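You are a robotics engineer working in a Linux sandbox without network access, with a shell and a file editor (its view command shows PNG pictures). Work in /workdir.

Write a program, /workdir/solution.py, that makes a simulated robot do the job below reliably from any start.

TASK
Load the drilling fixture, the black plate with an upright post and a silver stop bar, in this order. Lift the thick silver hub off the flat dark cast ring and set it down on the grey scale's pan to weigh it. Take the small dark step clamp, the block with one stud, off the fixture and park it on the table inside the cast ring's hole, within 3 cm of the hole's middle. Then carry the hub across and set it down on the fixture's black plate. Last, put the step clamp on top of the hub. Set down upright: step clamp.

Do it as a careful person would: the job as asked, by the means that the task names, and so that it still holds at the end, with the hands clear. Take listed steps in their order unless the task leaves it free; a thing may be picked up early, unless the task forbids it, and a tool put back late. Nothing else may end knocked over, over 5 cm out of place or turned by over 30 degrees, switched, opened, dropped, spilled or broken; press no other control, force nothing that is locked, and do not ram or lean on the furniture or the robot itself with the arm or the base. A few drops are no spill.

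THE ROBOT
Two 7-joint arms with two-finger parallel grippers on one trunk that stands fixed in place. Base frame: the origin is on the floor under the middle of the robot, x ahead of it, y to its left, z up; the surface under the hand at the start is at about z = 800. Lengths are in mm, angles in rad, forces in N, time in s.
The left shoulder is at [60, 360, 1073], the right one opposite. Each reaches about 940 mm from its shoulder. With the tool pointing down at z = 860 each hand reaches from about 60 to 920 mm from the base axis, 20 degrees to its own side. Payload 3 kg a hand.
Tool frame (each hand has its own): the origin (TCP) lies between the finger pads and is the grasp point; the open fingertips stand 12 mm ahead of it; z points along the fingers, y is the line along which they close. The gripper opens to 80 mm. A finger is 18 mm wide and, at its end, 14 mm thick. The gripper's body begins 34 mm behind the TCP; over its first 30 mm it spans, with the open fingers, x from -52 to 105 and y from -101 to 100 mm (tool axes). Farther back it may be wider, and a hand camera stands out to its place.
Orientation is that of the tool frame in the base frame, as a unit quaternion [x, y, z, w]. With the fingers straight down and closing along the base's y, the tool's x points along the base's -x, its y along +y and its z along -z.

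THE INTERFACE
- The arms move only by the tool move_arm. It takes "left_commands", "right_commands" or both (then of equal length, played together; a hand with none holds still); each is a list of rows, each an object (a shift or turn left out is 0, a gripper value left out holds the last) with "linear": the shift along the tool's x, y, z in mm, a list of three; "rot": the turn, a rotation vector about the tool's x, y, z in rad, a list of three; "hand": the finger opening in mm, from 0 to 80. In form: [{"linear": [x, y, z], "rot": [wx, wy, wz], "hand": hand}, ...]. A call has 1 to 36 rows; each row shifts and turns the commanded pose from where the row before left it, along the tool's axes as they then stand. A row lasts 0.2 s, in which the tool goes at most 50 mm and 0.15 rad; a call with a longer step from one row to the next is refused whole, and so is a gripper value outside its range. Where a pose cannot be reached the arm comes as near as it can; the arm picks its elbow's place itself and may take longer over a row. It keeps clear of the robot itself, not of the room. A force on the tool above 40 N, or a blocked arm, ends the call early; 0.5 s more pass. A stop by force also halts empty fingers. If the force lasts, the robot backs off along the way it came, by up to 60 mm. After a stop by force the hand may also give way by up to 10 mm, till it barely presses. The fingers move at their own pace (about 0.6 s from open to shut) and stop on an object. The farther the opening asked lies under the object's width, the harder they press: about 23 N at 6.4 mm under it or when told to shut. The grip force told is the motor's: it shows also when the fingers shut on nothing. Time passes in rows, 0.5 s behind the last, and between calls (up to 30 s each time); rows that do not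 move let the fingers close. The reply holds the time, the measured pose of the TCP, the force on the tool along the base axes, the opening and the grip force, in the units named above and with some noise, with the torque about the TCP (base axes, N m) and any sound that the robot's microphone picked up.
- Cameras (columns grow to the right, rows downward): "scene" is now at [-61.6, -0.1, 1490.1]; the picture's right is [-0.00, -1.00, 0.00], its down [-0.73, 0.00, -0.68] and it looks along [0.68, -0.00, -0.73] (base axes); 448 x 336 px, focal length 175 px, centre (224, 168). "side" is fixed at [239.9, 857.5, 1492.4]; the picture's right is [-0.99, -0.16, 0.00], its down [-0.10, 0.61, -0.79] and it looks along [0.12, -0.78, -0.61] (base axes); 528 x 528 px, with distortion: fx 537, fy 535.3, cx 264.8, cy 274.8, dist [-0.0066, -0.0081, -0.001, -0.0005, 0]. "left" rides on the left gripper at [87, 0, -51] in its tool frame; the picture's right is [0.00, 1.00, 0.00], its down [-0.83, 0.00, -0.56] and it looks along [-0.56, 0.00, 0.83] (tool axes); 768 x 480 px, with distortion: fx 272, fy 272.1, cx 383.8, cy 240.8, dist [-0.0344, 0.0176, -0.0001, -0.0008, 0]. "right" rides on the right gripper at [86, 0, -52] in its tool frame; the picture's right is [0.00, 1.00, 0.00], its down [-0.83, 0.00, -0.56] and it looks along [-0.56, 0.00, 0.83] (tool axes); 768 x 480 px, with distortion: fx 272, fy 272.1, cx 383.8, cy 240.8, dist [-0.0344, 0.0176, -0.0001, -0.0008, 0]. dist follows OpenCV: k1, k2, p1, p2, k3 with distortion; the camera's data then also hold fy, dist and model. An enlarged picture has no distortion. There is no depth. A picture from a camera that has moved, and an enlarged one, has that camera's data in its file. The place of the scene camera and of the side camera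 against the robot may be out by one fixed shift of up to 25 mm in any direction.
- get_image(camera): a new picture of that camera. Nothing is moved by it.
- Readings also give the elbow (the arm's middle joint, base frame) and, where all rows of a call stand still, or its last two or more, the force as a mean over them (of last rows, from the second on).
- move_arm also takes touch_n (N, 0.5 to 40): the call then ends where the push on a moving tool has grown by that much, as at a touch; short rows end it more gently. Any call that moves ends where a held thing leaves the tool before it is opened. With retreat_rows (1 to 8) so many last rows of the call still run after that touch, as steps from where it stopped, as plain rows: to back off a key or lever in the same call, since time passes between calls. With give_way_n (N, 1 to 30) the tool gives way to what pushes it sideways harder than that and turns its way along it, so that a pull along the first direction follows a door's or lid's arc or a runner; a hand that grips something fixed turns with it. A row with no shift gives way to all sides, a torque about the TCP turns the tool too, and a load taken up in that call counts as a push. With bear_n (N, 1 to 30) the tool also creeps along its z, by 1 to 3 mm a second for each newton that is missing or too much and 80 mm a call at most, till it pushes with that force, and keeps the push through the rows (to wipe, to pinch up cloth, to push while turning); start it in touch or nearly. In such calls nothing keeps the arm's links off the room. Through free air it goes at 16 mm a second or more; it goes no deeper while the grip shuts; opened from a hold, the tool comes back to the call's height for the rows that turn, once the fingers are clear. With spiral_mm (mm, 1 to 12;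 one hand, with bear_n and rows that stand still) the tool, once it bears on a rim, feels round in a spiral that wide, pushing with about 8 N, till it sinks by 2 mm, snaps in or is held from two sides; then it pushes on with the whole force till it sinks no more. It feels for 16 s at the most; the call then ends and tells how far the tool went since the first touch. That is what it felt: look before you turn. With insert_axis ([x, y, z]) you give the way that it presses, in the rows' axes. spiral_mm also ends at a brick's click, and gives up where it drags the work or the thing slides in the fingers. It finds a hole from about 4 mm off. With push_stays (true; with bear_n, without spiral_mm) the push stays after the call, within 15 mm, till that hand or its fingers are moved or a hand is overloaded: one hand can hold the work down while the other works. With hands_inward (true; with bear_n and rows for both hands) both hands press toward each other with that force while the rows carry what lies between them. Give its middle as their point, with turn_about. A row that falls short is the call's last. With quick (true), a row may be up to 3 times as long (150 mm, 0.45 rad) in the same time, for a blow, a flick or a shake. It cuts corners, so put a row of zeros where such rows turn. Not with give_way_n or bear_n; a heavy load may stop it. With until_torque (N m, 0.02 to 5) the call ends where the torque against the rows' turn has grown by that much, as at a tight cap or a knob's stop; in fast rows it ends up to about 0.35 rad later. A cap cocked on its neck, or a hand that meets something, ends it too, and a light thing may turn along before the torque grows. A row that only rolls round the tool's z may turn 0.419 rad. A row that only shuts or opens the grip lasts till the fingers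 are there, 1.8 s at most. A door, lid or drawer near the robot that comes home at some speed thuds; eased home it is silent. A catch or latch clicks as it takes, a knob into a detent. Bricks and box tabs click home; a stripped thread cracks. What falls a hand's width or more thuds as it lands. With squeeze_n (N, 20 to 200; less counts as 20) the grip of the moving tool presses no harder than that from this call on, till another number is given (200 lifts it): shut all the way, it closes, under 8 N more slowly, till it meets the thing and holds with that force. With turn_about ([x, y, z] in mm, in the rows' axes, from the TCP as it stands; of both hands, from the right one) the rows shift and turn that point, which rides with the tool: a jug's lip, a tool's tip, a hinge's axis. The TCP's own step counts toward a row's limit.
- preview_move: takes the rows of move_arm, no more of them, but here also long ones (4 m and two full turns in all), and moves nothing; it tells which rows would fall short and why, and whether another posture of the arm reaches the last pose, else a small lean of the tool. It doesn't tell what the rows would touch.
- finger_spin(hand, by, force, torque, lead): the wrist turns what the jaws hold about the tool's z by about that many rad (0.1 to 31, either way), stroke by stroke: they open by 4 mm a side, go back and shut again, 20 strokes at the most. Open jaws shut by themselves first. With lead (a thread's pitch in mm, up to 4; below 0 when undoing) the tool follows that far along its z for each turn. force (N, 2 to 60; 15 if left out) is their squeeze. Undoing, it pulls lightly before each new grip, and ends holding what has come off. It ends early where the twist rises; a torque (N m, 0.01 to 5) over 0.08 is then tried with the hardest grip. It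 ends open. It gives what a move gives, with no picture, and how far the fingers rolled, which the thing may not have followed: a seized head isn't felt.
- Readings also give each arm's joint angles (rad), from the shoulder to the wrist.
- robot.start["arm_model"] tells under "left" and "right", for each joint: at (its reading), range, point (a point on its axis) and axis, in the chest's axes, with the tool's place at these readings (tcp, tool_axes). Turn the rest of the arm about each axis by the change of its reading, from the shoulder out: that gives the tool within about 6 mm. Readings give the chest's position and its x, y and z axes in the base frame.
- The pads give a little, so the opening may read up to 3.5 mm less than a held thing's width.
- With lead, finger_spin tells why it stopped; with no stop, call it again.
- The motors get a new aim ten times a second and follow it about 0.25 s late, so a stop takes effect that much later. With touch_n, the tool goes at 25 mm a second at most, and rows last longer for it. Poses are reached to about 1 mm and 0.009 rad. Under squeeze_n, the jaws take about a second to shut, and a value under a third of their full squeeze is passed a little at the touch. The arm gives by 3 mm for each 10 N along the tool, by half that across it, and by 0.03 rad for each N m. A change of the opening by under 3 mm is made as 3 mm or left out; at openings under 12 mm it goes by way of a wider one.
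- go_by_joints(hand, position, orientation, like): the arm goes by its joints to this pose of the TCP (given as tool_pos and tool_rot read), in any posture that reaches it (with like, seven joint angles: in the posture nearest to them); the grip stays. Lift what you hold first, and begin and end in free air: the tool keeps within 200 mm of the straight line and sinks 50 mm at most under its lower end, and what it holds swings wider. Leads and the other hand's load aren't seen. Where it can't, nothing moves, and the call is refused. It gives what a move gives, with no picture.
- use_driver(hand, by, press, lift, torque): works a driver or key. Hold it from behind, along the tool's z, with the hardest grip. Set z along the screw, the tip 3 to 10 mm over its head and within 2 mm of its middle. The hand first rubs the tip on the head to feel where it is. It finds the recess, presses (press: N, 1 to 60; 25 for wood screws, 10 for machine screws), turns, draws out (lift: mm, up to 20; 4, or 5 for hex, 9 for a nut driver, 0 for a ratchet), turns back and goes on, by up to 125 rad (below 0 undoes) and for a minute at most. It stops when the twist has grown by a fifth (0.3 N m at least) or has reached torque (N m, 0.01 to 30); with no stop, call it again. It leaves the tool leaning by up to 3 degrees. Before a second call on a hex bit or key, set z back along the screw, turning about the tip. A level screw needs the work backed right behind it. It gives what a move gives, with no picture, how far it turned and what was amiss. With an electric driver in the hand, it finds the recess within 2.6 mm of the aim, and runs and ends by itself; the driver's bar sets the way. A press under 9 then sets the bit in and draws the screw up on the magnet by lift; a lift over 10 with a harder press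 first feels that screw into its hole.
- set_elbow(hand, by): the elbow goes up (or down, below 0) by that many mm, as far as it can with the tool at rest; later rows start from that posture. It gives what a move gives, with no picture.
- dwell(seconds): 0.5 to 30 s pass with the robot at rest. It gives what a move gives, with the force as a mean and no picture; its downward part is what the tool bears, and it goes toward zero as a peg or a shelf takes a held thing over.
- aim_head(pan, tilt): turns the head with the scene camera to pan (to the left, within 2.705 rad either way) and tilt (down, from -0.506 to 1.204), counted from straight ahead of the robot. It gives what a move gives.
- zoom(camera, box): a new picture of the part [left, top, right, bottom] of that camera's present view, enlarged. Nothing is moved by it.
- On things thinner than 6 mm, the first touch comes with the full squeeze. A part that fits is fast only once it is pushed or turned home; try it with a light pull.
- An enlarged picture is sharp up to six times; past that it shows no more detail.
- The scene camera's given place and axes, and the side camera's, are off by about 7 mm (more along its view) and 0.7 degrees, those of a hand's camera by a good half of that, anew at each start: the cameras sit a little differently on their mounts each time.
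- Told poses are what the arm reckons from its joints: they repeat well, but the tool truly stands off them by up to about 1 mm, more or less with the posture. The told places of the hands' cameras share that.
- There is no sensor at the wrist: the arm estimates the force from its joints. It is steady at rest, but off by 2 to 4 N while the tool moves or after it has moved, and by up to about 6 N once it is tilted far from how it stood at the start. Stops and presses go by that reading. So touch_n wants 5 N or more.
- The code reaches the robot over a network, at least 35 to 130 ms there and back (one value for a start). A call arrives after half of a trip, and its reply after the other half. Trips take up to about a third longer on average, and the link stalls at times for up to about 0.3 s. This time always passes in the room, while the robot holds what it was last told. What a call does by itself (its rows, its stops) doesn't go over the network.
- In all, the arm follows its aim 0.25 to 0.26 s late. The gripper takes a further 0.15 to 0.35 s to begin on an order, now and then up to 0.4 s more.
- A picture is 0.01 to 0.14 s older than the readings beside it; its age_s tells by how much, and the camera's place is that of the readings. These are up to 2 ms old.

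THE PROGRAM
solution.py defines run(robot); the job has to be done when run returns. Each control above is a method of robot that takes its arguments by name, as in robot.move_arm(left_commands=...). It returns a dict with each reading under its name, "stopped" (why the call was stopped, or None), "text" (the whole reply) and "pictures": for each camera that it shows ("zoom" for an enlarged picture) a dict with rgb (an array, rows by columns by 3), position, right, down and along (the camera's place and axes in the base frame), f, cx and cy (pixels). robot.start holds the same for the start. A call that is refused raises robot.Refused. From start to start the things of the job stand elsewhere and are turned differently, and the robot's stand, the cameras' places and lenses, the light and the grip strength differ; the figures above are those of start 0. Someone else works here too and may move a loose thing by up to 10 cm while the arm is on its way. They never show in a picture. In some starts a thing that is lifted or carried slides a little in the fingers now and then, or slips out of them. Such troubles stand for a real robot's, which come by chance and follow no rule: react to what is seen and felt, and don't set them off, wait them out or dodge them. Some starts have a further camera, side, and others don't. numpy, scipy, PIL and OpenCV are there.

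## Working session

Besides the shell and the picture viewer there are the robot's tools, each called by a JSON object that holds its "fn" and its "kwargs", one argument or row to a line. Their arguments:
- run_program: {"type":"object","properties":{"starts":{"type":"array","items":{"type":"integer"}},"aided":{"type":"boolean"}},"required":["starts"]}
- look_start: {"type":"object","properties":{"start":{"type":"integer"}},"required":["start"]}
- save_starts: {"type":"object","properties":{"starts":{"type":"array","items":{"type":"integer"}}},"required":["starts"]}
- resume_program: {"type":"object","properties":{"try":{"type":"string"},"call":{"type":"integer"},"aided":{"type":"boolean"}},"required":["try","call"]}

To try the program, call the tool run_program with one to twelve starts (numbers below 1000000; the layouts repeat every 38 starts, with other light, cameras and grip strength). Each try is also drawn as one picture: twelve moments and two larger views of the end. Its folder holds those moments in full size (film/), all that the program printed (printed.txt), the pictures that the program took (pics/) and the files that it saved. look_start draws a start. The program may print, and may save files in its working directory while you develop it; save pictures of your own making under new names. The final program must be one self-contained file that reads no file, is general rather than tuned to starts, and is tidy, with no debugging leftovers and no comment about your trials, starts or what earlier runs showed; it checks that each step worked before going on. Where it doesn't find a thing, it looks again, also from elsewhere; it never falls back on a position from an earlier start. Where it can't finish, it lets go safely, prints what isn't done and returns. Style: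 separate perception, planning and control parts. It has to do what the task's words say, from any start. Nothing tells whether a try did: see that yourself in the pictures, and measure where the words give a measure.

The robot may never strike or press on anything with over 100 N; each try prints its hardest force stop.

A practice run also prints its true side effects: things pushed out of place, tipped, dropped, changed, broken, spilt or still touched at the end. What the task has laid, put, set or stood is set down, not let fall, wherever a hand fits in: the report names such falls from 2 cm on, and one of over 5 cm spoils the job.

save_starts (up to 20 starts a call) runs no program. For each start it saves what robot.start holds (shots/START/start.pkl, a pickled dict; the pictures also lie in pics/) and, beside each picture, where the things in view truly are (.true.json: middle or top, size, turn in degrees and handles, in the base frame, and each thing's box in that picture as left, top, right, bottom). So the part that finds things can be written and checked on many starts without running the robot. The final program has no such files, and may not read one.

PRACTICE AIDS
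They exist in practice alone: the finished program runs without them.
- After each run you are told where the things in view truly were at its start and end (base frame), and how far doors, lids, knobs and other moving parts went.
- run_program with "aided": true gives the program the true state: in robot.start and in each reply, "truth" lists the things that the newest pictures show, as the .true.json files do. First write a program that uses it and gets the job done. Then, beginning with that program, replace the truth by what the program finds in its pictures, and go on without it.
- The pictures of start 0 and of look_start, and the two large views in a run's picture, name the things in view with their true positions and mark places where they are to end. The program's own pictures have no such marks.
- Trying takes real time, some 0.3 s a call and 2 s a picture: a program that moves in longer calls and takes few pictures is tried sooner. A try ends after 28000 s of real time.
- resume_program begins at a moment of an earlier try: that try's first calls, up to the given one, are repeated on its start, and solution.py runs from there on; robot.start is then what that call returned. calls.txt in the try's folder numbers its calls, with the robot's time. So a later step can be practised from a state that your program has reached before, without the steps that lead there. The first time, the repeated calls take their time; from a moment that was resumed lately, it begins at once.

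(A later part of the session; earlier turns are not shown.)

```bash
cd /workdir; cat src/a_shapes.py src/b_vision.py
```

```text
"""Load the drilling fixture: weigh the hub, park the clamp, seat the hub, put the clamp on it.

The hub is too heavy for an off-centre pinch, so it is held by spreading the fingers in its
bore; the clamp is held by its stud. Lengths are in mm, angles in rad, poses in the base frame.
"""
from contextlib import suppress
from copy import copy
from dataclasses import dataclass, field, replace
from functools import lru_cache
from itertools import chain, cycle, islice, product

import cv2
import numpy as np
from scipy import ndimage, sparse
from scipy.optimize import least_squares
from scipy.sparse.csgraph import dijkstra
from scipy.spatial.transform import Rotation

# =============================================================================================
# Shapes
# =============================================================================================

UP = np.array([0.0, 0.0, 1.0])


def turn(rotvec):
    return Rotation.from_rotvec(rotvec).as_matrix()


def rotvec_of(rot):
    return Rotation.from_matrix(rot).as_rotvec()


def unit(v):
    return v / np.maximum(np.linalg.norm(v, axis=-1, keepdims=True), 1e-9)


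def gap(a, b):
    """Horizontal distance between two points."""
    return float(np.hypot(a[0] - b[0], a[1] - b[1]))


def level_grid(low, high, z, cell):
    """Points on a level plane; the rows run along x."""
    x, y = np.meshgrid(*(np.arange(low[k], high[k], cell) for k in (0, 1)), indexing="ij")
    return np.stack([x, y, np.full(x.shape, z)], axis=-1)


@dataclass(frozen=True)
class Pose:
    pos: np.ndarray
    rot: np.ndarray = field(default_factory=lambda: np.eye(3))

    def to_world(self, points):
        return points @ self.rot.T + self.pos

    def to_local(self, points):
        return (points - self.pos) @ self.rot

    def __matmul__(self, other):
        return Pose(self.to_world(other.pos), self.rot @ other.rot)

    def inverse(self):
        return Pose(-self.pos @ self.rot, self.rot.T)

    def moved(self, shift, rotvec=(0.0, 0.0, 0.0)):
        return Pose(self.pos + shift, turn(rotvec) @ self.rot)

    def at_height(self, z):
        return Pose(np.array([self.pos[0], self.pos[1], z]), self.rot)

    @property
    def tilt(self):
        return float(np.arccos(np.clip(self.rot[2, 2], -1.0, 1.0)))

    def levelled(self):
        """The same pose, stood upright by the shortest turn."""
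        return self.moved(0.0, unit(np.cross(self.rot[:, 2], UP)) * self.tilt)

    def unspun(self):
        """The same place and axis, without any spin about that axis."""
        return Pose(self.pos, self.rot @ self.levelled().rot.T)

    def distance_to(self, other):
        """About the farthest that a point near the origin goes from one pose to the other."""
        return float(np.linalg.norm(other.pos - self.pos)
                     + 30 * np.linalg.norm(rotvec_of(self.rot.T @ other.rot)))


@dataclass(frozen=True)
class Solid:
    """An upright prism: a box with rounded corners or a cylinder, perhaps bored and bevelled."""
    x: float
    y: float
    half_x: float
    half_y: float
    z0: float
    z1: float
    corner: float = 0.0
    bore: float = 0.0
    bevel: float = 0.0

    @property
    def is_round(self):
        return self.corner >= max(self.half_x, self.half_y)

    def side_distance(self, points):
        dx = np.abs(points[..., 0] - self.x) - self.half_x + self.corner
        dy = np.abs(points[..., 1] - self.y) - self.half_y + self.corner
        core = np.hypot(np.maximum(dx, 0), np.maximum(dy, 0)) + np.minimum(np.maximum(dx, dy), 0)
        outside = core - self.corner
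        return np.maximum(outside, self.bore - core) if self.bore else outside

    def distance(self, points):
        side = self.side_distance(points)
        over = np.maximum(points[..., 2] - self.z1, self.z0 - points[..., 2])
        return (np.hypot(np.maximum(side, 0), np.maximum(over, 0))
                + np.minimum(np.maximum(side, over), 0))

    def cuts(self, starts, ways):
        """Which of the segments start .. start + way, given as columns, pass through the solid."""
        starts = starts - np.vstack([self.x, self.y, (self.z0 + self.z1) / 2])
        half = np.vstack([self.half_x, self.half_y, (self.z1 - self.z0) / 2])
        a, b = (-half - starts) / ways, (half - starts) / ways
        enter = np.maximum(np.minimum(a, b).max(axis=0), 0.0)
        leave = np.minimum(np.maximum(a, b).min(axis=0), 1.0)
        if not self.is_round:
            return enter < leave
        speed = (ways[:2] ** 2).sum(axis=0)
        nearest = -(starts[:2] * ways[:2]).sum(axis=0) / speed
        miss = ((starts[:2] + nearest * ways[:2]) ** 2).sum(axis=0)
        outer, inner = (np.sqrt(np.maximum(r * r - miss, 0) / speed)
                        for r in (self.corner, self.bore))
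        enter, leave = np.maximum(enter, nearest - outer), np.minimum(leave, nearest + outer)
        return (enter < leave) & ((enter < nearest - inner) | (leave > nearest + inner))


def box(x0, x1, y0, y1, z0, z1, corner=0.0):
    return Solid((x0 + x1) / 2, (y0 + y1) / 2, abs(x1 - x0) / 2, abs(y1 - y0) / 2, z0, z1, corner)


def cylinder(x, y, radius, z0, z1, bore=0.0, bevel=0.0):
    return Solid(x, y, radius, radius, z0, z1, radius, bore, bevel)


@lru_cache(maxsize=None)
def outline(solid, spacing):
    """Points round the solid's section, and their outward normals."""
    corners = np.array([[1, 1], [-1, 1], [-1, -1], [1, -1]]) * [
        solid.half_x - solid.corner, solid.half_y - solid.corner]
    points, normals = [], []
    for k, corner in enumerate(corners):
        count = int(np.ceil(solid.corner * np.pi / 2 / spacing))
        for angle in (k + (np.arange(count) + 0.5) / max(count, 1)) * np.pi / 2:
            normals.append([np.cos(angle), np.sin(angle)])
            points.append(corner + solid.corner * np.array(normals[-1]))
        normal = np.array([np.cos((k + 1) * np.pi / 2), np.sin((k + 1) * np.pi / 2)])
        side = corners[(k + 1) % 4] - corner
        count = int(np.ceil(np.linalg.norm(side) / spacing))
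        for share in (np.arange(count) + 0.5) / max(count, 1):
            normals.append(normal)
            points.append(corner + share * side + solid.corner * normal)
    return (np.pad(np.array(points) + [solid.x, solid.y], ((0, 0), (0, 1))),
            np.pad(np.array(normals), ((0, 0), (0, 1))))


@lru_cache(maxsize=None)
def skin(solids, spacing=6.0):
    """Points on the sides and undersides of the solids."""
    parts = []
    for s in solids:
        rim = outline(s, spacing)[0]
        parts += [rim + z * UP for z in np.linspace(s.z0, s.z1, int((s.z1 - s.z0) / 12) + 2)]
        x, y = np.meshgrid(*(np.linspace(mid - half, mid + half, int(half / spacing) + 2)
                             for mid, half in ((s.x, s.half_x), (s.y, s.half_y))))
        face = np.stack([x.ravel(), y.ravel(), np.zeros(x.size)], axis=1)
        face = face[s.side_distance(face) < 1e-6]
        parts += [face + s.z0 * UP, face + s.z1 * UP]
    return np.vstack(parts)


# The things of the job, each with its origin in the middle of its foot.
PLATE = box(-80, 80, -110, 110, 0, 25)
STOP_BAR = box(-80, -62, -110, 30, 25, 49)
POST = cylinder(-40, 50, 8, 25, 140)
PAN = box(-110, 110, -85, 85, 13, 18, corner=18)
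DISPLAY = box(75, 99, -30, 30, 18, 18)
TARE_BUTTON = cylinder(86, 55, 9, 18, 20)
RING = cylinder(0, 0, 110, 0, 16, bore=69.5)
HUB = cylinder(0, 0, 78, 0, 60, bore=32, bevel=3)
BLOCK = box(-20, 20, -40, 40, 0, 20)
STUD = cylinder(0, 20, 9, 20, 50)
SHAPES = {"fixture": (PLATE, STOP_BAR, POST), "scale": (PAN, DISPLAY, TARE_BUTTON),
          "ring": (RING,), "hub": (HUB,), "clamp": (BLOCK, STUD)}
PAN_MIDDLE = np.array([-18.0, 0.0, PAN.z1])
NOMINAL_TABLE_Z = 800.0

# The hand, in the tool frame.
HAND_CAMERA = Pose(np.array([87.0, 0.0, -51.0]), turn([0, -0.593, 0]) @ turn([0, 0, np.pi / 2]))
HAND_BODY = (box(-22, 22, -104, 104, -60, -34), box(-31, 31, -104, 104, -112, -60),
             box(-53, -22, -17, 17, -83, -44), box(73, 111, -13, 13, -85, -48),
             box(28, 80, -6, 6, -98, -68), cylinder(0, 0, 48, -200, -105))


def is_round(name):
    return SHAPES[name][0].is_round


def fingers(opening):
    half = round(opening / 2)
    return tuple(part for s in (1, -1) for part in (
        box(-10, 10, s * half, s * (half + 14), -6, 12),
        box(-11, 11, s * (half + 6), s * (half + 21), -14, -6),
        box(-11, 11, s * (half + 6), s * (half + 27), -34, -14)))


@dataclass(frozen=True)
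class Body:
    solids: tuple
    pose: Pose

    def distance(self, points):
        local = self.pose.to_local(points)
        return np.min([s.distance(local) for s in self.solids], axis=0)

    def hides(self, points, eye):
        """Which of the points it hides from the eye; the camera's own housing is left out."""
        starts = self.pose.to_local(points)
        ways = self.pose.to_local(eye) - starts
        ways = ways - 35.0 * unit(ways)
        starts, ways = starts.T.copy(), np.where(np.abs(ways) < 1e-9, 1e-9, ways).T.copy()
        return np.any([s.cuts(starts, ways) for s in self.solids], axis=0)

    def points(self):
        return self.pose.to_world(skin(self.solids))

    @property
    def bottom(self):
        return float(self.points()[:, 2].min())


def rod(start, end, radius):
    way = end - start
    rot = turn(unit(np.cross(UP, way)) * np.arccos(unit(way)[2]))
    return Body((cylinder(0, 0, radius, -radius / 2, np.linalg.norm(way) + radius / 2),),
                Pose(start, rot))


# =============================================================================================
# Perception: finding a known shape in a picture by its edges
# =============================================================================================

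WEAK_EDGE, CLEAR_EDGE = 0.025, 0.11   # relative steps in brightness across an edge
FINEST_DETAIL = 0.7                   # mm; however near, a shape is not read more finely
EDGE_WEAR = 0.45                      # mm by which rounding draws a sharp edge in
CHANCE_MATCH = 0.3                    # share of a wrongly placed outline that still meets edges


class View:
    """A picture with its camera and the robot's parts that stood in the way."""

    def __init__(self, camera, picture, blockers, mount_errors):
        self.camera, self.blockers, self.mount_errors = camera, blockers, mount_errors
        axes = np.stack([picture["right"], picture["down"], picture["along"]], axis=1)
        self.told = Pose(np.array(picture["position"], float), turn(rotvec_of(axes)))
        self.focal = np.array([picture["f"], picture.get("fy", picture["f"])], float)
        self.centre = np.array([picture["cx"], picture["cy"]], float) - 0.5
        self.lens = np.array(picture.get("dist", np.zeros(5)), float)
        self.image = cv2.GaussianBlur(picture["rgb"].astype(np.float32) + 16, (0, 0), 0.8)
        self.size = np.array(self.image.shape[1::-1])

    def pose_with(self, error):
        return self.told @ Pose(error[:3], turn(error[3:]))

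    @property
    def pose(self):
        return self.pose_with(self.mount_errors[self.camera])

    def project(self, points, pose=None):
        local = (pose or self.pose).to_local(points)
        x, y = (np.clip(local[..., k] / np.maximum(local[..., 2], 1.0), -2.5, 2.5) for k in (0, 1))
        k1, k2, p1, p2, k3 = self.lens
        r2 = x * x + y * y
        gain = 1 + r2 * (k1 + r2 * (k2 + r2 * k3))
        bent = np.stack([x * gain + 2 * p1 * x * y + p2 * (r2 + 2 * x * x),
                         y * gain + p1 * (r2 + 2 * y * y) + 2 * p2 * x * y], axis=-1)
        return bent * self.focal + self.centre

    def contains(self, pixels):
        return ((pixels > 3) & (pixels < self.size - 4)).all(axis=-1)

    def is_hidden(self, points, others):
        eye = self.pose.pos
        return np.any([body.hides(points, eye) for body in others + self.blockers], axis=0)

    def sample(self, pixels, image=None):
        pixels = pixels.astype(np.float32)
        return cv2.remap(self.image if image is None else image, pixels[..., 0], pixels[..., 1],
                         cv2.INTER_LINEAR, borderMode=cv2.BORDER_REPLICATE)

    def mm_per_pixel(self, points):
        return np.linalg.norm(points - self.pose.pos, axis=-1) / self.focal[0]

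    def from_above(self, plane, others):
        """The picture's log brightness on a level grid, and where nothing known hides that grid."""
        pixels = self.project(plane)
        blur = 0.4 * gap(plane[0, 0], plane[0, 1]) / self.mm_per_pixel(plane.mean(axis=(0, 1)))
        image = cv2.GaussianBlur(self.image, (0, 0), blur)
        sparse_plane = plane[1::3, 1::3]
        hidden = self.is_hidden(sparse_plane.reshape(-1, 3), others).reshape(sparse_plane.shape[:2])
        hidden = cv2.resize(ndimage.binary_dilation(hidden).astype(np.uint8), plane.shape[1::-1])
        return np.log(self.sample(pixels, image)), self.contains(pixels) & (hidden == 0)


def edge_strength(step):
    return np.clip((step - WEAK_EDGE) / (CLEAR_EDGE - WEAK_EDGE), 0, 1)


def colour_step(across, along):
    """Size of a colour step across an edge, less what also changes along it."""
    return np.sqrt((across ** 2).mean(axis=-1)) - 0.7 * np.sqrt((along ** 2).mean(axis=-1))


def edges_of(solids, eye, spacing):
    """Points on the edges that face the eye, and the edges' directions, in the shape's frame."""
    points, ways, lifts = [], [], []
    for s in solids:
        rim, normals = outline(s, spacing)
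        walls = [(rim, normals)]
        if s.bore:
            inner, outward = outline(cylinder(s.x, s.y, s.bore, 0, 0), spacing)
            walls.append((inner, -outward))
        levels = ([(0.0, s.z1 - s.bevel, 1.0), (s.bevel, s.z1, 1.0)] if s.bevel
                  else [(EDGE_WEAR, s.z1 - EDGE_WEAR / 2, 1.0)])
        if s.z1 - s.z0 > 5:
            rise = 0.3 if eye[2] > s.z0 or s.z0 > 0 else -1.0
            levels.append((0.0, s.z0 + s.bevel, rise) if s.bevel
                          else (EDGE_WEAR, s.z0 + EDGE_WEAR, rise))
        for wall, normal in walls:
            for inset, z, rise in levels:
                points.append(wall - inset * normal + z * UP)
                ways.append(np.cross(UP, normal))
                lifts.append(normal + rise * UP)
        heights = np.arange(s.z0 + s.bevel + spacing / 2, s.z1 - s.bevel, spacing)[:, None] * UP
        for foot in upright_edges(s, eye):
            points.append(foot + heights)
            ways.append(np.tile(UP, (len(heights), 1)))
            lifts.append(np.tile(1.5 * unit(foot - [s.x, s.y, 0]), (len(heights), 1)))
    points, ways, lifts = np.vstack(points), np.vstack(ways), np.vstack(lifts)
    shown = ~Body(solids, Pose(np.zeros(3))).hides(points + lifts, eye)
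    shown &= np.linalg.norm(np.cross(unit(eye - points), ways), axis=1) > 0.3
    return points[shown], ways[shown], lifts[shown]


def upright_edges(solid, eye):
    """Feet of a box's upright edges, or of a cylinder's two contour lines."""
    middle = np.array([solid.x, solid.y, 0.0])
    if solid.corner == 0:
        return [middle + [i * (solid.half_x - EDGE_WEAR), j * (solid.half_y - EDGE_WEAR), 0]
                for i in (-1, 1) for j in (-1, 1)]
    if not solid.is_round or gap(eye, middle) <= solid.corner:
        return []
    bearing = np.arctan2(eye[1] - solid.y, eye[0] - solid.x)
    spread = np.arccos(solid.corner / gap(eye, middle))
    return [middle + solid.corner * np.array([np.cos(a), np.sin(a), 0])
            for a in (bearing - spread, bearing + spread)]


@dataclass
class Fit:
    """A shape's pose in a view, with the picture's edges that it was matched to."""
    pose: Pose
    points: np.ndarray      # on the shape, in its frame
    normals: np.ndarray     # across the edge, in the picture
    offsets: np.ndarray     # of the matched edge along that normal
    weights: np.ndarray
    shown: float            # share of the outline that is in view
    match: float            # share of that which lies on edges

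    @property
    def evidence(self):
        return len(self.points) * (self.match - CHANCE_MATCH)


def match_edges(view, solids, pose, others, slack):
    """Pair each visible edge point with the likeliest picture edge within some pixels."""
    eye = view.pose.pos
    spacing = 2.0 if solids[0].half_x < 40 else 5.0
    points, ways, lifts = edges_of(solids, pose.to_local(eye), spacing)
    total = max(len(points), 1)
    pixels = view.project(pose.to_world(points))
    shown = view.contains(pixels) & ~view.is_hidden(pose.to_world(points + lifts), others)
    if shown.sum() < 12:
        return Fit(pose, points[:0], pixels[:0], np.zeros(0), np.zeros(0), 0.0, 0.0)
    points, ways, pixels = points[shown], ways[shown], pixels[shown]
    along = unit(view.project(pose.to_world(points + ways)) - pixels)
    normals = along[:, ::-1] * [1, -1]
    pitch = np.maximum(FINEST_DETAIL / view.mm_per_pixel(pose.to_world(points)), 1.0)
    span = int(2.5 * slack) + 3
    steps = np.arange(-span, span + 1.0)
    line = pixels[:, None] + steps[:, None] * (pitch[:, None] * normals)[:, None]
    before, on, after = (view.sample(line + k * along[:, None]) for k in (-1.5, 0.0, 1.5))
    profile = (before + on + after) / 3
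    step = colour_step(profile[:, 2:] - profile[:, :-2], (after - before)[:, 1:-1] / 1.5)
    left, middle, right = step[:, :-2], step[:, 1:-1], step[:, 2:]
    places = steps[2:-2] + np.clip((right - left) / (4 * middle - 2 * (left + right) + 1e-9), -1, 1)
    strength = edge_strength(middle / profile[:, 2:-2].mean(axis=-1))
    merit = ((middle >= left) & (middle > right)) * strength * np.exp(-0.5 * (places / slack) ** 2)
    chosen = np.arange(len(points)), merit.argmax(axis=1)
    return Fit(pose, points, normals / pitch[:, None],
               (pixels * normals).sum(axis=1) / pitch + places[chosen],
               merit[chosen], len(points) / total, float(merit[chosen].mean()))


def fit_pose(view, solids, pose, others, free=False, slack_mm=3.0):
    """Draw a nearly right pose onto the picture's edges; unless free, it only slides and spins."""
    final = 1.2
    first = max(slack_mm / max(view.mm_per_pixel(pose.pos), FINEST_DETAIL), 2.0)
    axes = [0, 1, 2, 3, 4, 5] if free else [0, 1, 5]
    for slack in np.geomspace(first, final, 10 if free else 6):
        fit = match_edges(view, solids, pose, others, slack)
        if not fit.shown:
            return fit
        world = pose.to_world(fit.points)
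        now = (view.project(world) * fit.normals).sum(axis=1)
        nudges = [np.eye(3)[k] if k < 3 else np.cross(np.eye(3)[k - 3], world - pose.pos) / 50
                  for k in axes]
        slopes = np.stack([(view.project(world + n) * fit.normals).sum(axis=1) - now
                           for n in nudges], axis=1)
        weighted = slopes.T * fit.weights
        change = np.zeros(6)
        change[axes] = np.linalg.solve(weighted @ slopes + 0.05 * np.eye(len(axes)),
                                       weighted @ (fit.offsets - now))
        pose = pose.moved(change[:3], change[3:] / 50)
    return match_edges(view, solids, pose, others, final)


def search_poses(view, solids, around, others, radius, spins, count):
    """The best few among all slides and spins of a pose; three at most from any one place."""
    bins = 12
    eye = view.pose.pos
    size = float(np.linalg.norm(skin(solids)[:, :2], axis=1).max())
    cell = max(1.0, size / 65, radius / 400)
    stride = 2 * cell
    z = around.pos[2] + solids[0].z1
    margin = radius + size + 60
    low = around.pos[:2] - margin
    image, covered = view.from_above(level_grid(low, low + 2 * margin, z, cell), others)
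    dx, dy = (cv2.Sobel(image, cv2.CV_32F, i, 1 - i) / 4 for i in (0, 1))
    maps = []
    for angle in np.arange(bins) * np.pi / bins:
        c, s = float(np.cos(angle)), float(np.sin(angle))
        strength = edge_strength(0.5 * colour_step(c * dy - s * dx, 2 * (c * dx + s * dy)))
        strength = cv2.blur(cv2.dilate(strength, np.ones((3, 3))), (3, 3))
        maps.append(np.where(covered, strength, 0.1))
    maps = np.array(maps, np.float32)
    slides = np.arange(-radius, radius + 1e-6, stride)
    top = np.zeros((len(slides), len(slides)), np.float32)
    top_spin = np.zeros(top.shape)
    for spin in spins:
        pose = around.moved(0.0, spin * UP)
        points, ways, _ = edges_of(solids, pose.to_local(eye), size / 9)
        ends = np.stack([pose.to_world(points), pose.to_world(points + ways)])
        scale = (eye[2] - z) / np.maximum(eye[2] - ends[..., 2:], 10.0)
        flat = eye[:2] + (ends[..., :2] - eye[:2]) * scale
        way = flat[1] - flat[0]
        layers = np.rint(np.arctan2(way[:, 1], way[:, 0]) * bins / np.pi).astype(int) % bins
        cells = (flat[0, :, :, None] + scale[0, :, :, None] * slides - low[:, None]) / cell
        cells = np.clip(np.rint(cells).astype(int), 0, min(covered.shape) - 1)
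        score = sum(maps[k].take(rows, 0).take(cols, 1) for k, (rows, cols) in zip(layers, cells))
        score = score / len(layers)
        top_spin[score > top] = spin
        top = np.maximum(top, score)
    peaks = np.argwhere(top == ndimage.maximum_filter(top, 5))
    peaks = peaks[np.argsort(-top[tuple(peaks.T)])[:200]]
    together = np.linalg.norm(peaks[:, None] - peaks, axis=-1) * stride < size
    peaks = peaks[np.tril(together, -1).sum(axis=1) < 3][:count]
    return [around.moved([slides[i], slides[j], 0.0], top_spin[i, j] * UP) for i, j in peaks]
```

```bash
cd /workdir; cat src/c_world.py
```

```text
# =============================================================================================
# Perception: where things are
# =============================================================================================

SURE_MATCH, LEAST_MATCH = 0.72, 0.6   # share of an outline that lies on edges
WELL_SHOWN, PART_SHOWN = 0.5, 0.25    # share of it that is in view
LARGE_THINGS = {"fixture": 0.0, "scale": 0.0, "hub": RING.z1, "ring": 0.0}    # and their levels
CARRIED = ("hub", "clamp")
FALLEN_TILTS = {"hub": [(angle, 0, 0) for angle in (0.12, 0.24, 0.36)],
                "clamp": [angle * axis for angle in (0.3, 0.6, 1.57, 2.3, 2.7, -2.3, -2.7)
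                          for axis in np.eye(3)[:2]]}
CLUTTER_HEIGHT = 60.0                 # assumed for whatever else stands on the table


class World:
    """What is known of the table and its things, and of how the cameras truly sit."""

    def __init__(self):
        self.mount_errors = {camera: np.zeros(6) for camera in ("left", "right", "scene")}
        self.table_z = NOMINAL_TABLE_Z
        self.table_corners = None
        self.poses = {}
        self.clutter = []

    def supposing(self, name, pose):
        other = copy(self)
        other.poses = {**self.poses, name: pose}
        return other

    def things(self, without=None):
        return [Body(SHAPES[name], pose) for name, pose in self.poses.items() if name != without]

    def obstacles(self, without=None):
        return self.things(without) + self.clutter

    def top(self):
        return max([self.table_z + POST.z1] + [b.points()[:, 2].max() for b in self.obstacles()])

    def ground(self, points, without, margin=0.0):
        """Height of the highest top under each point, with everything wider by a margin."""
        heights = np.full(points.shape[:-1], self.table_z)
        for body in self.obstacles(without):
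            local = body.pose.to_local(points)
            for solid in body.solids:
                under = solid.side_distance(local) < margin
                heights[under] = np.maximum(heights[under], body.pose.pos[2] + solid.z1)
        return heights

    def rest_height(self, name, pose):
        return float(self.ground(pose.to_world(skin(SHAPES[name][:1])), name, -3.0).max())

    def levels(self, name):
        """The heights at which a thing can stand."""
        if name not in CARRIED:
            return [self.table_z]
        return [self.table_z] + [b.pose.pos[2] + b.solids[0].z1 for b in self.things(name)]

    def inside_table(self, points):
        """How far each point lies inside the table's edge."""
        sides = unit(np.roll(self.table_corners, -1, axis=0) - self.table_corners)
        inward = sides[:, ::-1] * [-1, 1]
        return (points[..., :2] @ inward.T - (self.table_corners * inward).sum(axis=1)).min(axis=-1)


def is_found(fit, least_match=LEAST_MATCH, least_shown=WELL_SHOWN):
    return fit.match >= least_match and fit.shown >= least_shown


def is_possible(world, view, name, fit):
    """Whether the pose rests on something without sinking in, as far as the view can tell."""
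    body = Body(SHAPES[name], fit.pose)
    room = min([body.bottom - world.table_z]
               + [other.distance(body.points()).min() for other in world.things(name)])
    share = room / np.linalg.norm(fit.pose.pos - view.pose.pos)
    return share > -0.025 and (share < 0.04 or name not in CARRIED)


def fits_around(world, view, name, starts, radius, most_spin=np.pi, free=False, count=4):
    solids, others = SHAPES[name], world.things(name)
    fits = []
    for start in starts:
        spin = 0.0 if is_round(name) and start.tilt < 0.1 else most_spin
        guesses = search_poses(view, solids, start, others, radius,
                               np.arange(-spin, spin + 0.01, 0.1), count)
        fits += [fit_pose(view, solids, guess, others, free) for guess in guesses]
    return fits


def look_alikes(name, pose):
    """The other poses in which the thing's main part would look the same."""
    middle = Pose(SHAPES[name][0].z1 / 2 * UP)
    axes = [] if is_round(name) else np.eye(3) if name in CARRIED else [UP]
    return [pose @ middle.moved(0.0, np.pi * axis) @ middle.inverse() for axis in axes]


def fallen_poses(world, name):
    """The thing at its last known place, leaning on an edge or lying on a side."""
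    for tilt in FALLEN_TILTS[name]:
        pose = Pose(world.poses[name].pos, turn(tilt))
        yield pose.moved((world.table_z + 6 - Body(SHAPES[name], pose).bottom) * UP)


def ranked(fits):
    return sorted(fits, key=lambda fit: -fit.evidence)


def best(fits):
    return ranked(fits)[0]


def settle(world, view, name, fit):
    """Stand a fit upright on what carries it, unless the picture speaks against that."""
    eye, upright = view.pose.pos, fit.pose.levelled()
    options = [replace(fit, match=fit.match - 0.08)]
    for z in world.levels(name) if fit.pose.tilt < 0.5 else []:
        pose = Pose(eye + (upright.pos - eye) * (z - eye[2]) / (upright.pos[2] - eye[2]),
                    upright.rot)
        if abs(world.rest_height(name, pose) - z) < 3:
            options.append(fit_pose(view, SHAPES[name], pose, world.things(name)))
    return best(options)


def locate(world, view, name, radius, least_match=LEAST_MATCH):
    """The pose of a thing within a radius of its last known place, or None."""
    last, free = world.poses[name], name in CARRIED
    searches = [([last], 12.0, 0.2),
                ([last.levelled().at_height(z) for z in world.levels(name)], radius, np.pi)]
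    if free:
        searches.append((fallen_poses(world, name), radius, np.pi))
    found = []
    for starts, reach, most_spin in searches:
        fits = ranked(fit for fit in fits_around(world, view, name, starts, reach, most_spin, free)
                      if is_possible(world, view, name, fit))
        fits += [fit_pose(view, SHAPES[name], pose, world.things(name), free)
                 for fit in fits[:3] for pose in look_alikes(name, fit.pose)]
        found += [fit for fit in fits
                  if is_found(fit, least_match if fit.pose.tilt < 0.15 else SURE_MATCH)
                  and is_possible(world, view, name, fit)]
        if found and best(found).match >= SURE_MATCH:
            break
    if not found:
        return None
    pose = (settle(world, view, name, best(found)) if free else best(found)).pose
    return pose.unspun() if is_round(name) else pose


def is_there(world, view, name):
    """Whether the thing is at its last known place; None if the view does not show that place."""
    pose = world.poses[name]
    if match_edges(view, SHAPES[name], pose, world.things(name), 1.2).shown < PART_SHOWN:
        return None
    fit = fit_pose(view, SHAPES[name], pose, world.things(name))
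    leeway = 3 + 0.006 * np.linalg.norm(pose.pos - view.pose.pos)
    return fit.match >= LEAST_MATCH and gap(fit.pose.pos, pose.pos) < leeway


def locate_held(world, view, name, tool, held):
    """The pose of a thing in the fingers, where it may have slid down or swung, or None."""
    solids, others = SHAPES[name], world.things(name)
    fits = [fit_pose(view, solids, tool @ held, others, free=True)]
    if fits[0].match < SURE_MATCH + 0.05:
        slides = [tool @ Pose(np.zeros(3), turn([0, swing, 0])) @ Pose(drop * UP) @ held
                  for drop in np.arange(0.0, 25.0, 3.0) for swing in np.linspace(-0.36, 0.36, 13)]
        guesses = ranked(match_edges(view, solids, pose, others, 3.0) for pose in slides)
        fits += [fit_pose(view, solids, guess.pose, others, free=True) for guess in guesses[:3]]
    return best(fits).pose if is_found(best(fits)) else None


def discover(world, view, around, radius):
    """Look all over a view for the large things not yet known; tells whether all now are."""
    for name, z in LARGE_THINGS.items():
        if name in world.poses or (name == "ring" and "hub" not in world.poses):
            continue
        middle, reach = (world.poses["hub"].pos, 60.0) if name == "ring" else (around, radius)
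        start = Pose(middle).at_height(world.table_z + z)
        rough = best(fits_around(world, view, name, [start], reach, count=12))
        fit = fit_pose(view, SHAPES[name], rough.pose, world.things(name), free=True)
        if is_found(fit, least_shown=0.4) and rough.shown >= 0.4 and fit.pose.tilt < 0.15:
            world.poses[name] = rough.pose
    return set(world.poses) == set(LARGE_THINGS)


def calibrate(world, views):
    """Find how the cameras truly sit, with the things' poses, from what several views share.

    A thing that neither hand's camera bears out is forgotten. Tells whether all agree.
    """
    sightings = [(view, name, fit) for view in views for name, pose in world.poses.items()
                 for fit in fits_around(world, view, name, [pose], 60.0, 0.1, free=True, count=1)]
    for slack in (3.0, 1.5, 1.2):
        adjust(world, [s for s in sightings if is_found(s[2], least_shown=0.35)])
        sightings = []
        for name, fitted in world.poses.items():
            fits = max(([match_edges(view, SHAPES[name], pose, world.things(name), slack)
                         for view in views] for pose in [fitted] + look_alikes(name, fitted)),
                       key=lambda fits: sum(fit.evidence for fit in fits))
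            world.poses[name] = fits[0].pose
            sightings += [(view, name, fit) for view, fit in zip(views, fits)]
    agreed = {(view.camera, name) for view, name, fit in sightings if is_found(fit, 0.65, 0.35)}
    world.poses = {name: pose for name, pose in world.poses.items()
                   if ("left", name) in agreed or ("right", name) in agreed}
    return (set(world.poses) == set(LARGE_THINGS)
            and {camera for camera, _ in agreed} == set(world.mount_errors))


def adjust(world, sightings):
    """Least squares over the mounts, the things' places and the table's height."""
    cameras, poses = list(world.mount_errors), dict(world.poses)
    spread = np.array([[15.0] * 3 + [0.01] * 3 if camera == "scene" else [2.7] * 3 + [0.006] * 3
                       for camera in cameras])

    def unpack(x):
        errors = dict(zip(cameras, x[1:19].reshape(3, 6) * spread))
        rise = NOMINAL_TABLE_Z + x[0] - world.table_z
        moves = x[19:].reshape(-1, 3) * [50.0, 50.0, 0.1]
        return errors, rise, {name: pose.moved([dx, dy, rise], spin * UP)
                              for (name, pose), (dx, dy, spin) in zip(poses.items(), moves)}

    def residuals(x):
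        errors, _, placed = unpack(x)
        parts = [x]
        for view, name, fit in sightings:
            pixels = view.project(placed[name].to_world(fit.points),
                                  view.pose_with(errors[view.camera]))
            misses = (pixels * fit.normals).sum(axis=1) - fit.offsets
            parts.append(misses * np.sqrt(fit.weights * 20 / len(misses)))
        return np.concatenate(parts)

    start = np.zeros(19 + 3 * len(poses))
    start[1:19] = (np.array([world.mount_errors[camera] for camera in cameras]) / spread).ravel()
    errors, rise, placed = unpack(least_squares(residuals, start, loss="soft_l1", max_nfev=12).x)
    world.mount_errors.update(errors)
    world.poses.update(placed)
    world.table_z += rise


def map_table(world, view):
    """Find the table's edge by its colour, and whatever else stands on it."""
    middle = np.mean([pose.pos for pose in world.poses.values()], axis=0)[:2]
    points = level_grid(middle - 800, middle + 800, world.table_z, 4.0)
    image, bare = view.from_above(points, world.things())
    near = np.linalg.norm(points[..., :2] - middle, axis=-1) < 250
    offset = image - np.median(image[bare & near], axis=0)
    brightness = offset.mean(axis=-1)
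    tint = np.linalg.norm(offset - brightness[..., None], axis=-1)
    top = bare & (tint < 0.3) & (brightness > -0.6)
    patches, _ = ndimage.label(ndimage.binary_opening(top, iterations=2))
    table = patches == np.bincount(patches[near & (patches > 0)]).argmax()
    world.table_corners = cv2.convexHull(points[table][:, :2].astype(np.float32))[:, 0]
    strange = ndimage.binary_opening(bare & ~top & (world.inside_table(points) > 15))
    patches, count = ndimage.label(ndimage.binary_closing(strange, iterations=3))
    world.clutter = []
    for patch in (points[patches == k + 1][:, :2].astype(np.float32) for k in range(count)):
        (x, y), (length, width), angle = cv2.minAreaRect(patch)
        if min(length, width) > 12:
            block = Solid(0, 0, length / 2 + 8, width / 2 + 8, 0, CLUTTER_HEIGHT)
            world.clutter.append(Body((block,), Pose(np.array([x, y, world.table_z]),
                                                     turn(np.radians(angle) * UP))))
```

```bash
cd /workdir; cat src/d_plan.py
```

```text
# =============================================================================================
# Planning: the steps, how to hold a thing, and the way to carry it
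# =============================================================================================

SIDES = {"left": 1.0, "right": -1.0}
SHOULDER = np.array([60.0, 360.0, 1073.0])
WRIST_TO_TCP, MOST_STRETCH = 207.0, 785.0
MIDDLE_YAW, YAW_RANGE = 1.2, 2.25     # of the wrist's travel; the middle lies outward
LEAST_ROOM, AMPLE_ROOM = 3.0, 20.0    # between the hand and anything else
CARRY_CLEARANCE = 12.0                # under a carried thing
TABLE_MARGIN = 70.0
LYING_SIDES = [turn(sign * np.pi / 2 * axis) for axis in np.eye(3)[:2] for sign in (1, -1)]
NEAR_LOOK = 45.0                      # above the grip, where a thing is last looked at


@dataclass(frozen=True)
class Grip:
    """Finger openings: to come and go, to hold, and as read while the thing is held."""
    loose: float
    tight: float
    least: float
    most: float
    slide: float            # how far the thing may slide before it needs a new grip
    swing: float            # how far it may swing before the hand turns it back


IN_BORE = Grip(loose=10, tight=80, least=28, most=40, slide=7, swing=0.055)
BY_STUD = Grip(loose=36, tight=0, least=13, most=22, slide=11, swing=0.11)
BY_BLOCK = Grip(loose=56, tight=0, least=35, most=44, slide=8, swing=0.11)


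@dataclass(frozen=True)
class Hold:
    grip: Grip
    tool: Pose              # in the thing's frame
    price: float


@dataclass(frozen=True)
class Transfer:
    """One pick and set-down."""
    thing: str
    hand: str
    hold: Hold
    target: Pose            # of the thing
    to_goal: bool           # or only to a spot on the way


@dataclass(frozen=True)
class Step:
    words: str
    thing: str
    support: str
    place: np.ndarray       # of the thing's foot, in the support's frame
    leeway: float

    def goal(self, world):
        return world.poses[self.support].to_world(self.place)

    def is_done(self, world):
        pose, goal = world.poses[self.thing], self.goal(world)
        return (gap(pose.pos, goal) < self.leeway and abs(pose.pos[2] - goal[2]) < 5
                and pose.tilt < 0.08)


def hub_seat():
    """The place nearest the plate's middle where the hub stays clear of the bar and the post."""
    spots = level_grid((-60, -60), (60, 60), PLATE.z1, 1.0).reshape(-1, 3)
    room = np.minimum(STOP_BAR.side_distance(spots), POST.side_distance(spots)) - HUB.corner
    spots = spots[room >= 8]
    return spots[np.linalg.norm(spots, axis=1).argmin()]


STEPS = (Step("weigh the hub on the scale", "hub", "scale", PAN_MIDDLE, 25),
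         Step("park the clamp in the ring's hole", "clamp", "ring", np.zeros(3), 20),
         Step("set the hub on the fixture's plate", "hub", "fixture", hub_seat(), 20),
         Step("put the clamp on the hub", "clamp", "hub", HUB.z1 * UP, 15))


def tool_down(yaw, lean=0.0):
    """Fingers down; at no yaw the hand's camera is on the robot's side."""
    return turn(yaw * UP) @ np.diag([-1.0, 1.0, -1.0]) @ turn([0.0, lean, 0.0])


def yaw_of(tool):
    return float(np.arctan2(-tool.rot[0, 1], tool.rot[1, 1]))


def middle_yaw(hand):
    return -SIDES[hand] * MIDDLE_YAW


def stretch(hand, positions, rot=tool_down(0.0)):
    wrist = positions - WRIST_TO_TCP * rot[:, 2]
    return np.linalg.norm(wrist - SHOULDER * [1, SIDES[hand], 1], axis=-1)


def reaches(hand, tool):
    twist = (yaw_of(tool) - middle_yaw(hand) + np.pi) % (2 * np.pi) - np.pi
    return stretch(hand, tool.pos, tool.rot) < MOST_STRETCH and abs(twist) < YAW_RANGE


def between(hand, start, end, step, turning):
    """Poses in small steps from one to another; the wrist turns within its travel."""
    middle = tool_down(middle_yaw(hand))
    first, last = (rotvec_of(middle.T @ pose.rot) for pose in (start, end))
    count = max(np.linalg.norm(end.pos - start.pos) / step, np.linalg.norm(last - first) / turning)
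    return [Pose(start.pos + share * (end.pos - start.pos),
                 middle @ turn(first + share * (last - first)))
            for share in np.linspace(0, 1, int(count) + 2)[1:]]


def park_pose(hand):
    """Out of the head's view of the table and of the other arm's way."""
    return Pose(np.array([380.0, SIDES[hand] * 500.0, 1180.0]), tool_down(0.0))


def travel_height(world, rot):
    """The height from which a hand so turned passes over all things."""
    return world.top() + 23.0 - Body(HAND_BODY + fingers(0), Pose(np.zeros(3), rot)).bottom


def lookouts(world, hand, targets):
    """Tool poses that show up to three places to the hand's camera, each from another side."""
    poses = []
    for target, (yaw, lean) in zip(cycle(targets), ((0.0, 0.5), (1.5, 0.15), (-0.9, 0.3))):
        rot = tool_down(-SIDES[hand] * yaw, lean)
        eye, sight = rot @ HAND_CAMERA.pos, rot @ HAND_CAMERA.rot[:, 2]
        z = travel_height(world, rot) + 25.0
        tool = Pose(target + sight * (z + eye[2] - target[2]) / sight[2] - eye, rot)
        inward = unit((SHOULDER * [1, SIDES[hand], 1] - tool.pos) * [1, 1, 0])
        poses.append(tool.moved(inward * max(stretch(hand, tool.pos, rot) - 740.0, 0.0)))
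    return poses


def backed_off(tool, z):
    """The tool drawn up to a height, in the plane between its fingers."""
    way = UP - tool.rot[2, 1] * tool.rot[:, 1]
    return tool.moved(way * (z - tool.pos[2]) / way[2])


@lru_cache(maxsize=None)
def holds(name):
    """The ways to hold a thing; the clamp's block serves where its stud does not."""
    spins = np.arange(24) * np.pi / 12
    if name == "hub":
        return [Hold(IN_BORE, Pose((HUB.z1 - 4.0) * UP, tool_down(spin)), 0.0) for spin in spins]
    found = []
    for spin, lean in product(spins, np.linspace(-1.57, 1.57, 19)):
        z = BLOCK.z1 + 12 * np.cos(lean) + 9 * abs(np.sin(lean)) + 3.5
        found.append(Hold(BY_STUD, Pose(np.array([STUD.x, STUD.y, z]), tool_down(spin, lean)),
                          15 * abs(lean) + 4 * abs(np.sin(spin))))
    for spin, lean, y, z in product((-np.pi / 2, np.pi / 2), spins, (-16, 2, 20), (10, 19)):
        found.append(Hold(BY_BLOCK, Pose(np.array([0.0, y, z]), tool_down(spin, lean)),
                          30 + abs(y) / 4 + abs(z - 10) / 4))
    clamp = Body(SHAPES[name], Pose(np.zeros(3)))
    return [hold for hold in found
            if clamp.distance(Body(HAND_BODY, hold.tool).points()).min() > LEAST_ROOM]


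def hand_room(world, name, grip, tool):
    """Least distance from the hand, opened for a grip, to everything but the thing it is for."""
    points = Body(HAND_BODY + fingers(grip.loose), tool).points()
    points = points[points[:, 2] < world.top() + AMPLE_ROOM]
    return min([AMPLE_ROOM, points[:, 2].min() - world.table_z]
               + [body.distance(points).min() for body in world.obstacles(name)])


def hidden_share(world, name, tool):
    """How much of a thing's rim the others hide from the hand's camera at its near look."""
    solid = SHAPES[name][0]
    rim = world.poses[name].to_world(outline(solid, 10.0)[0] + solid.z1 * UP)
    eye = backed_off(tool, tool.pos[2] + NEAR_LOOK).to_world(HAND_CAMERA.pos)
    return np.any([body.hides(rim, eye) for body in world.things(name)], axis=0).mean()


def transfers(world, name, target, to_goal=False):
    """The ways to bring a thing to a pose in one go, the best first."""
    rated = []
    for hold in holds(name):
        pick, place = tools = world.poses[name] @ hold.tool, target @ hold.tool
        if any(abs(tool.rot[2, 1]) > 0.5 or tool.rot[2, 2] > -0.45 for tool in tools):
            continue
        hands = [hand for hand in SIDES if reaches(hand, pick) and reaches(hand, place)]
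        room = min(hand_room(world, name, hold.grip, tool) for tool in tools) if hands else 0.0
        for hand in hands if room >= LEAST_ROOM else []:
            strain = (max(stretch(hand, tool.pos, tool.rot) for tool in tools) / 50
                      + 2 * abs(yaw_of(pick)) + 5 * (2 + pick.rot[2, 2] + place.rot[2, 2]))
            rating = hold.price + strain - room + 40 * hidden_share(world, name, pick)
            rated.append((rating, Transfer(name, hand, hold, target, to_goal)))
    return [transfer for _, transfer in sorted(rated, key=lambda pair: pair[0])]


def rest_spots(world, name, pose, radius, room):
    """Places round a pose where the thing, so turned, would rest level with room about it."""
    spots = level_grid(pose.pos - radius, pose.pos + radius, 0.0, radius / 25).reshape(-1, 3)
    spots = spots[world.inside_table(spots) > TABLE_MARGIN + SHAPES[name][0].half_y]
    shape = skin(SHAPES[name], 10.0) @ pose.rot.T
    shadows = spots[:, None] + np.unique(np.rint(shape * [1, 1, 0]), axis=0)
    levels = world.ground(shadows, name).min(axis=1)
    spots[:, 2] = levels - shape[:, 2].min()
    return spots[(world.ground(shadows, name, room).max(axis=1) < levels + 1)
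                 & (levels < world.table_z + CLUTTER_HEIGHT / 2)]


def refuge(world, name, pose, goals):
    """The place where a badly held thing is soonest put down; a goal nearby is preferred."""
    spots = np.vstack([*goals, rest_spots(world, name, pose, 150.0, 8.0)])
    ways = np.linalg.norm(spots - pose.pos, axis=1) + 2 * np.maximum(spots[:, 2] - pose.pos[2], 0)
    ways[:len(goals)] -= 25.0
    return spots[ways.argmin()]


def stopovers(world, name, rot, goal, room):
    """Poses spread over the table, in reach from the thing's place and the goal; nearest first."""
    start = world.poses[name].pos
    spots = rest_spots(world, name, Pose((start + goal) / 2, rot), 250.0, room)
    stretches = [[np.maximum(stretch(hand, spots + 50 * UP), stretch(hand, end + 50 * UP))
                  for hand in SIDES] for end in (start, goal)]
    spots = spots[(np.min(stretches, axis=1).max(axis=0) < MOST_STRETCH - 10)
                  & (world.ground(spots, name) < world.table_z + 1)]
    ways = 2 * np.linalg.norm(spots - start, axis=1) + np.linalg.norm(spots - goal, axis=1)
    spots = spots[np.argsort(ways)]
    while len(spots):
        yield Pose(spots[0], rot)
        spots = spots[np.linalg.norm(spots - spots[0], axis=1) > 70]


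def plan_transfers(world, step):
    """Transfers for a step, the best first: straight there, else upright to a spot on the table,
    else, for a fallen clamp, onto a side from which it can then be stood up."""
    name, goal = step.thing, step.goal(world)
    upright = world.poses[name].levelled().rot
    yield from transfers(world, name, Pose(goal, upright), to_goal=True)
    for room in (20.0, 8.0):
        for stopover in islice(stopovers(world, name, upright, goal, room), 12):
            yield from transfers(world, name, stopover)[:3]
    if name != "clamp" or world.poses[name].tilt < 0.5:
        return
    for yaw, side in product((0.0, np.pi / 2, -np.pi / 2, np.pi), LYING_SIDES):
        for stopover in islice(stopovers(world, name, turn(yaw * UP) @ side, goal, 30.0), 12):
            onward = transfers(world, name, stopover)[:3]
            standing = stopover.levelled().at_height(world.table_z)
            if onward and transfers(world.supposing(name, stopover), name, standing):
                yield from onward


def load_points(transfer, tool, held):
    """Points on the hand and the thing in it."""
    hand = HAND_BODY + fingers(transfer.hold.grip.most)
    return np.vstack([tool.to_world(skin(hand)),
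                      (tool @ held).to_world(skin(SHAPES[transfer.thing], 4.0))])


def turn_needed(name, pose, target):
    if is_round(name):
        pose, target = pose.unspun(), target.unspun()
    return rotvec_of(target.rot @ pose.rot.T)


def plan_turn(world, transfer, tool, held, rotvec):
    """Tool poses that raise the held thing clear of what is under it, and then turn it."""
    poses = [tool] + between(transfer.hand, tool, tool.moved(0.0, rotvec), np.inf, 0.1)
    points = np.vstack([load_points(transfer, pose, held) for pose in poses])
    rise = (world.ground(points, transfer.thing, 4.0) - points[:, 2]).max() + CARRY_CLEARANCE / 2
    return [pose.moved(max(rise, 0.0) * UP) for pose in poses]


def touching_heights(world, name, load, low, high, cell):
    """For each cell of a grid, the height at which the load would touch something."""
    load = load[load[:, 2] < world.top() - world.table_z]
    pad = int(np.abs(load[:, :2]).max() / cell) + 2
    grid = level_grid(low - pad * cell, high + pad * cell, world.table_z, cell)
    ground = world.ground(grid, name, 3.0).astype(np.float32)
    rows, cols = np.array(ground.shape) - 2 * pad
    load = load[np.argsort(load[:, 2])]
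    cells, lowest = np.unique(np.rint(load[:, :2] / cell).astype(int) + pad, axis=0,
                              return_index=True)
    heights = np.zeros((rows, cols), np.float32)
    for (i, j), z in zip(cells, load[lowest, 2].astype(np.float32)):
        np.maximum(heights, ground[i:i + rows, j:j + cols] - z, out=heights)
    return heights


def cheapest_path(costs, start, end):
    """Cells of the cheapest way through a grid of costs per length."""
    index = np.arange(costs.size).reshape(costs.shape)
    pairs = [(index[:-1], index[1:], 1.0), (index[:, :-1], index[:, 1:], 1.0),
             (index[:-1, :-1], index[1:, 1:], 2 ** 0.5), (index[:-1, 1:], index[1:, :-1], 2 ** 0.5)]
    a, b = (np.concatenate([pair[k].ravel() for pair in pairs]) for k in (0, 1))
    lengths = np.concatenate([np.full(pair[0].size, pair[2]) for pair in pairs])
    graph = sparse.csr_matrix((lengths * (costs.flat[a] + costs.flat[b]), (a, b)),
                              shape=(costs.size,) * 2)
    _, towards_end = dijkstra(graph, False, index[tuple(end)], return_predecessors=True)
    path = [index[tuple(start)]]
    while towards_end[path[-1]] >= 0:
        path.append(towards_end[path[-1]])
    return np.unravel_index(path, costs.shape)


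def plan_route(world, transfer, tool, held, goal):
    """Places for the held thing that lead to just above its goal, low and clear all the way."""
    name, hand, cell = transfer.thing, transfer.hand, 2.0
    start = (tool @ held).pos
    low = start - cell * np.ceil((np.maximum(start - goal, 0) + 200) / cell)
    high = low + cell * (np.ceil((np.maximum(start, goal) + 200 - low) / cell) + 0.5)
    grid = level_grid(low, high, start[2], cell)
    load = load_points(transfer, tool, held) - start
    floor = touching_heights(world, name, load, low, high, cell)
    near = [ndimage.maximum_filter(floor, int(2 * margin / cell) + 1) for margin in (6, 12, 24)]
    floor = np.where(near[1] - floor < 26, near[1], floor)
    fall = floor + CARRY_CLEARANCE - world.ground(grid, name)
    costs = 1 + (fall / 20) ** 2 + sum(np.maximum(top - floor, 0) for top in near) / 25
    costs += 100 * (world.inside_table(grid) < TABLE_MARGIN)
    costs += 100 * (stretch(hand, grid + tool.pos - start, tool.rot) > MOST_STRETCH)
    path = cheapest_path(costs, *(np.rint((p - low)[:2] / cell).astype(int) for p in (start, goal)))
    places = grid[path]
    places[-1, :2] = goal[:2]
    needed = ndimage.grey_closing(floor[path], 25, mode="nearest") + CARRY_CLEARANCE
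    apart = np.abs(lengths_along(places)[:, None] - lengths_along(places))
    ramps = (needed - 3 * np.maximum(apart - 10, 0)).max(axis=1)
    places[:, 2] = np.maximum(ramps, start[2] - 3 * apart[0])
    return np.vstack([start, places])


def lengths_along(places):
    return np.concatenate([[0.0], np.linalg.norm(np.diff(places, axis=0), axis=1).cumsum()])


def first_leg(places, length, step):
    """Evenly spaced places along the first of some equal legs of a route."""
    along = lengths_along(places)
    end = along[-1] / max(round(along[-1] / length), 1)
    marks = np.linspace(0, end, int(end / step) + 2)[1:]
    return np.stack([np.interp(marks, along, places[:, k]) for k in range(3)], axis=1)
```

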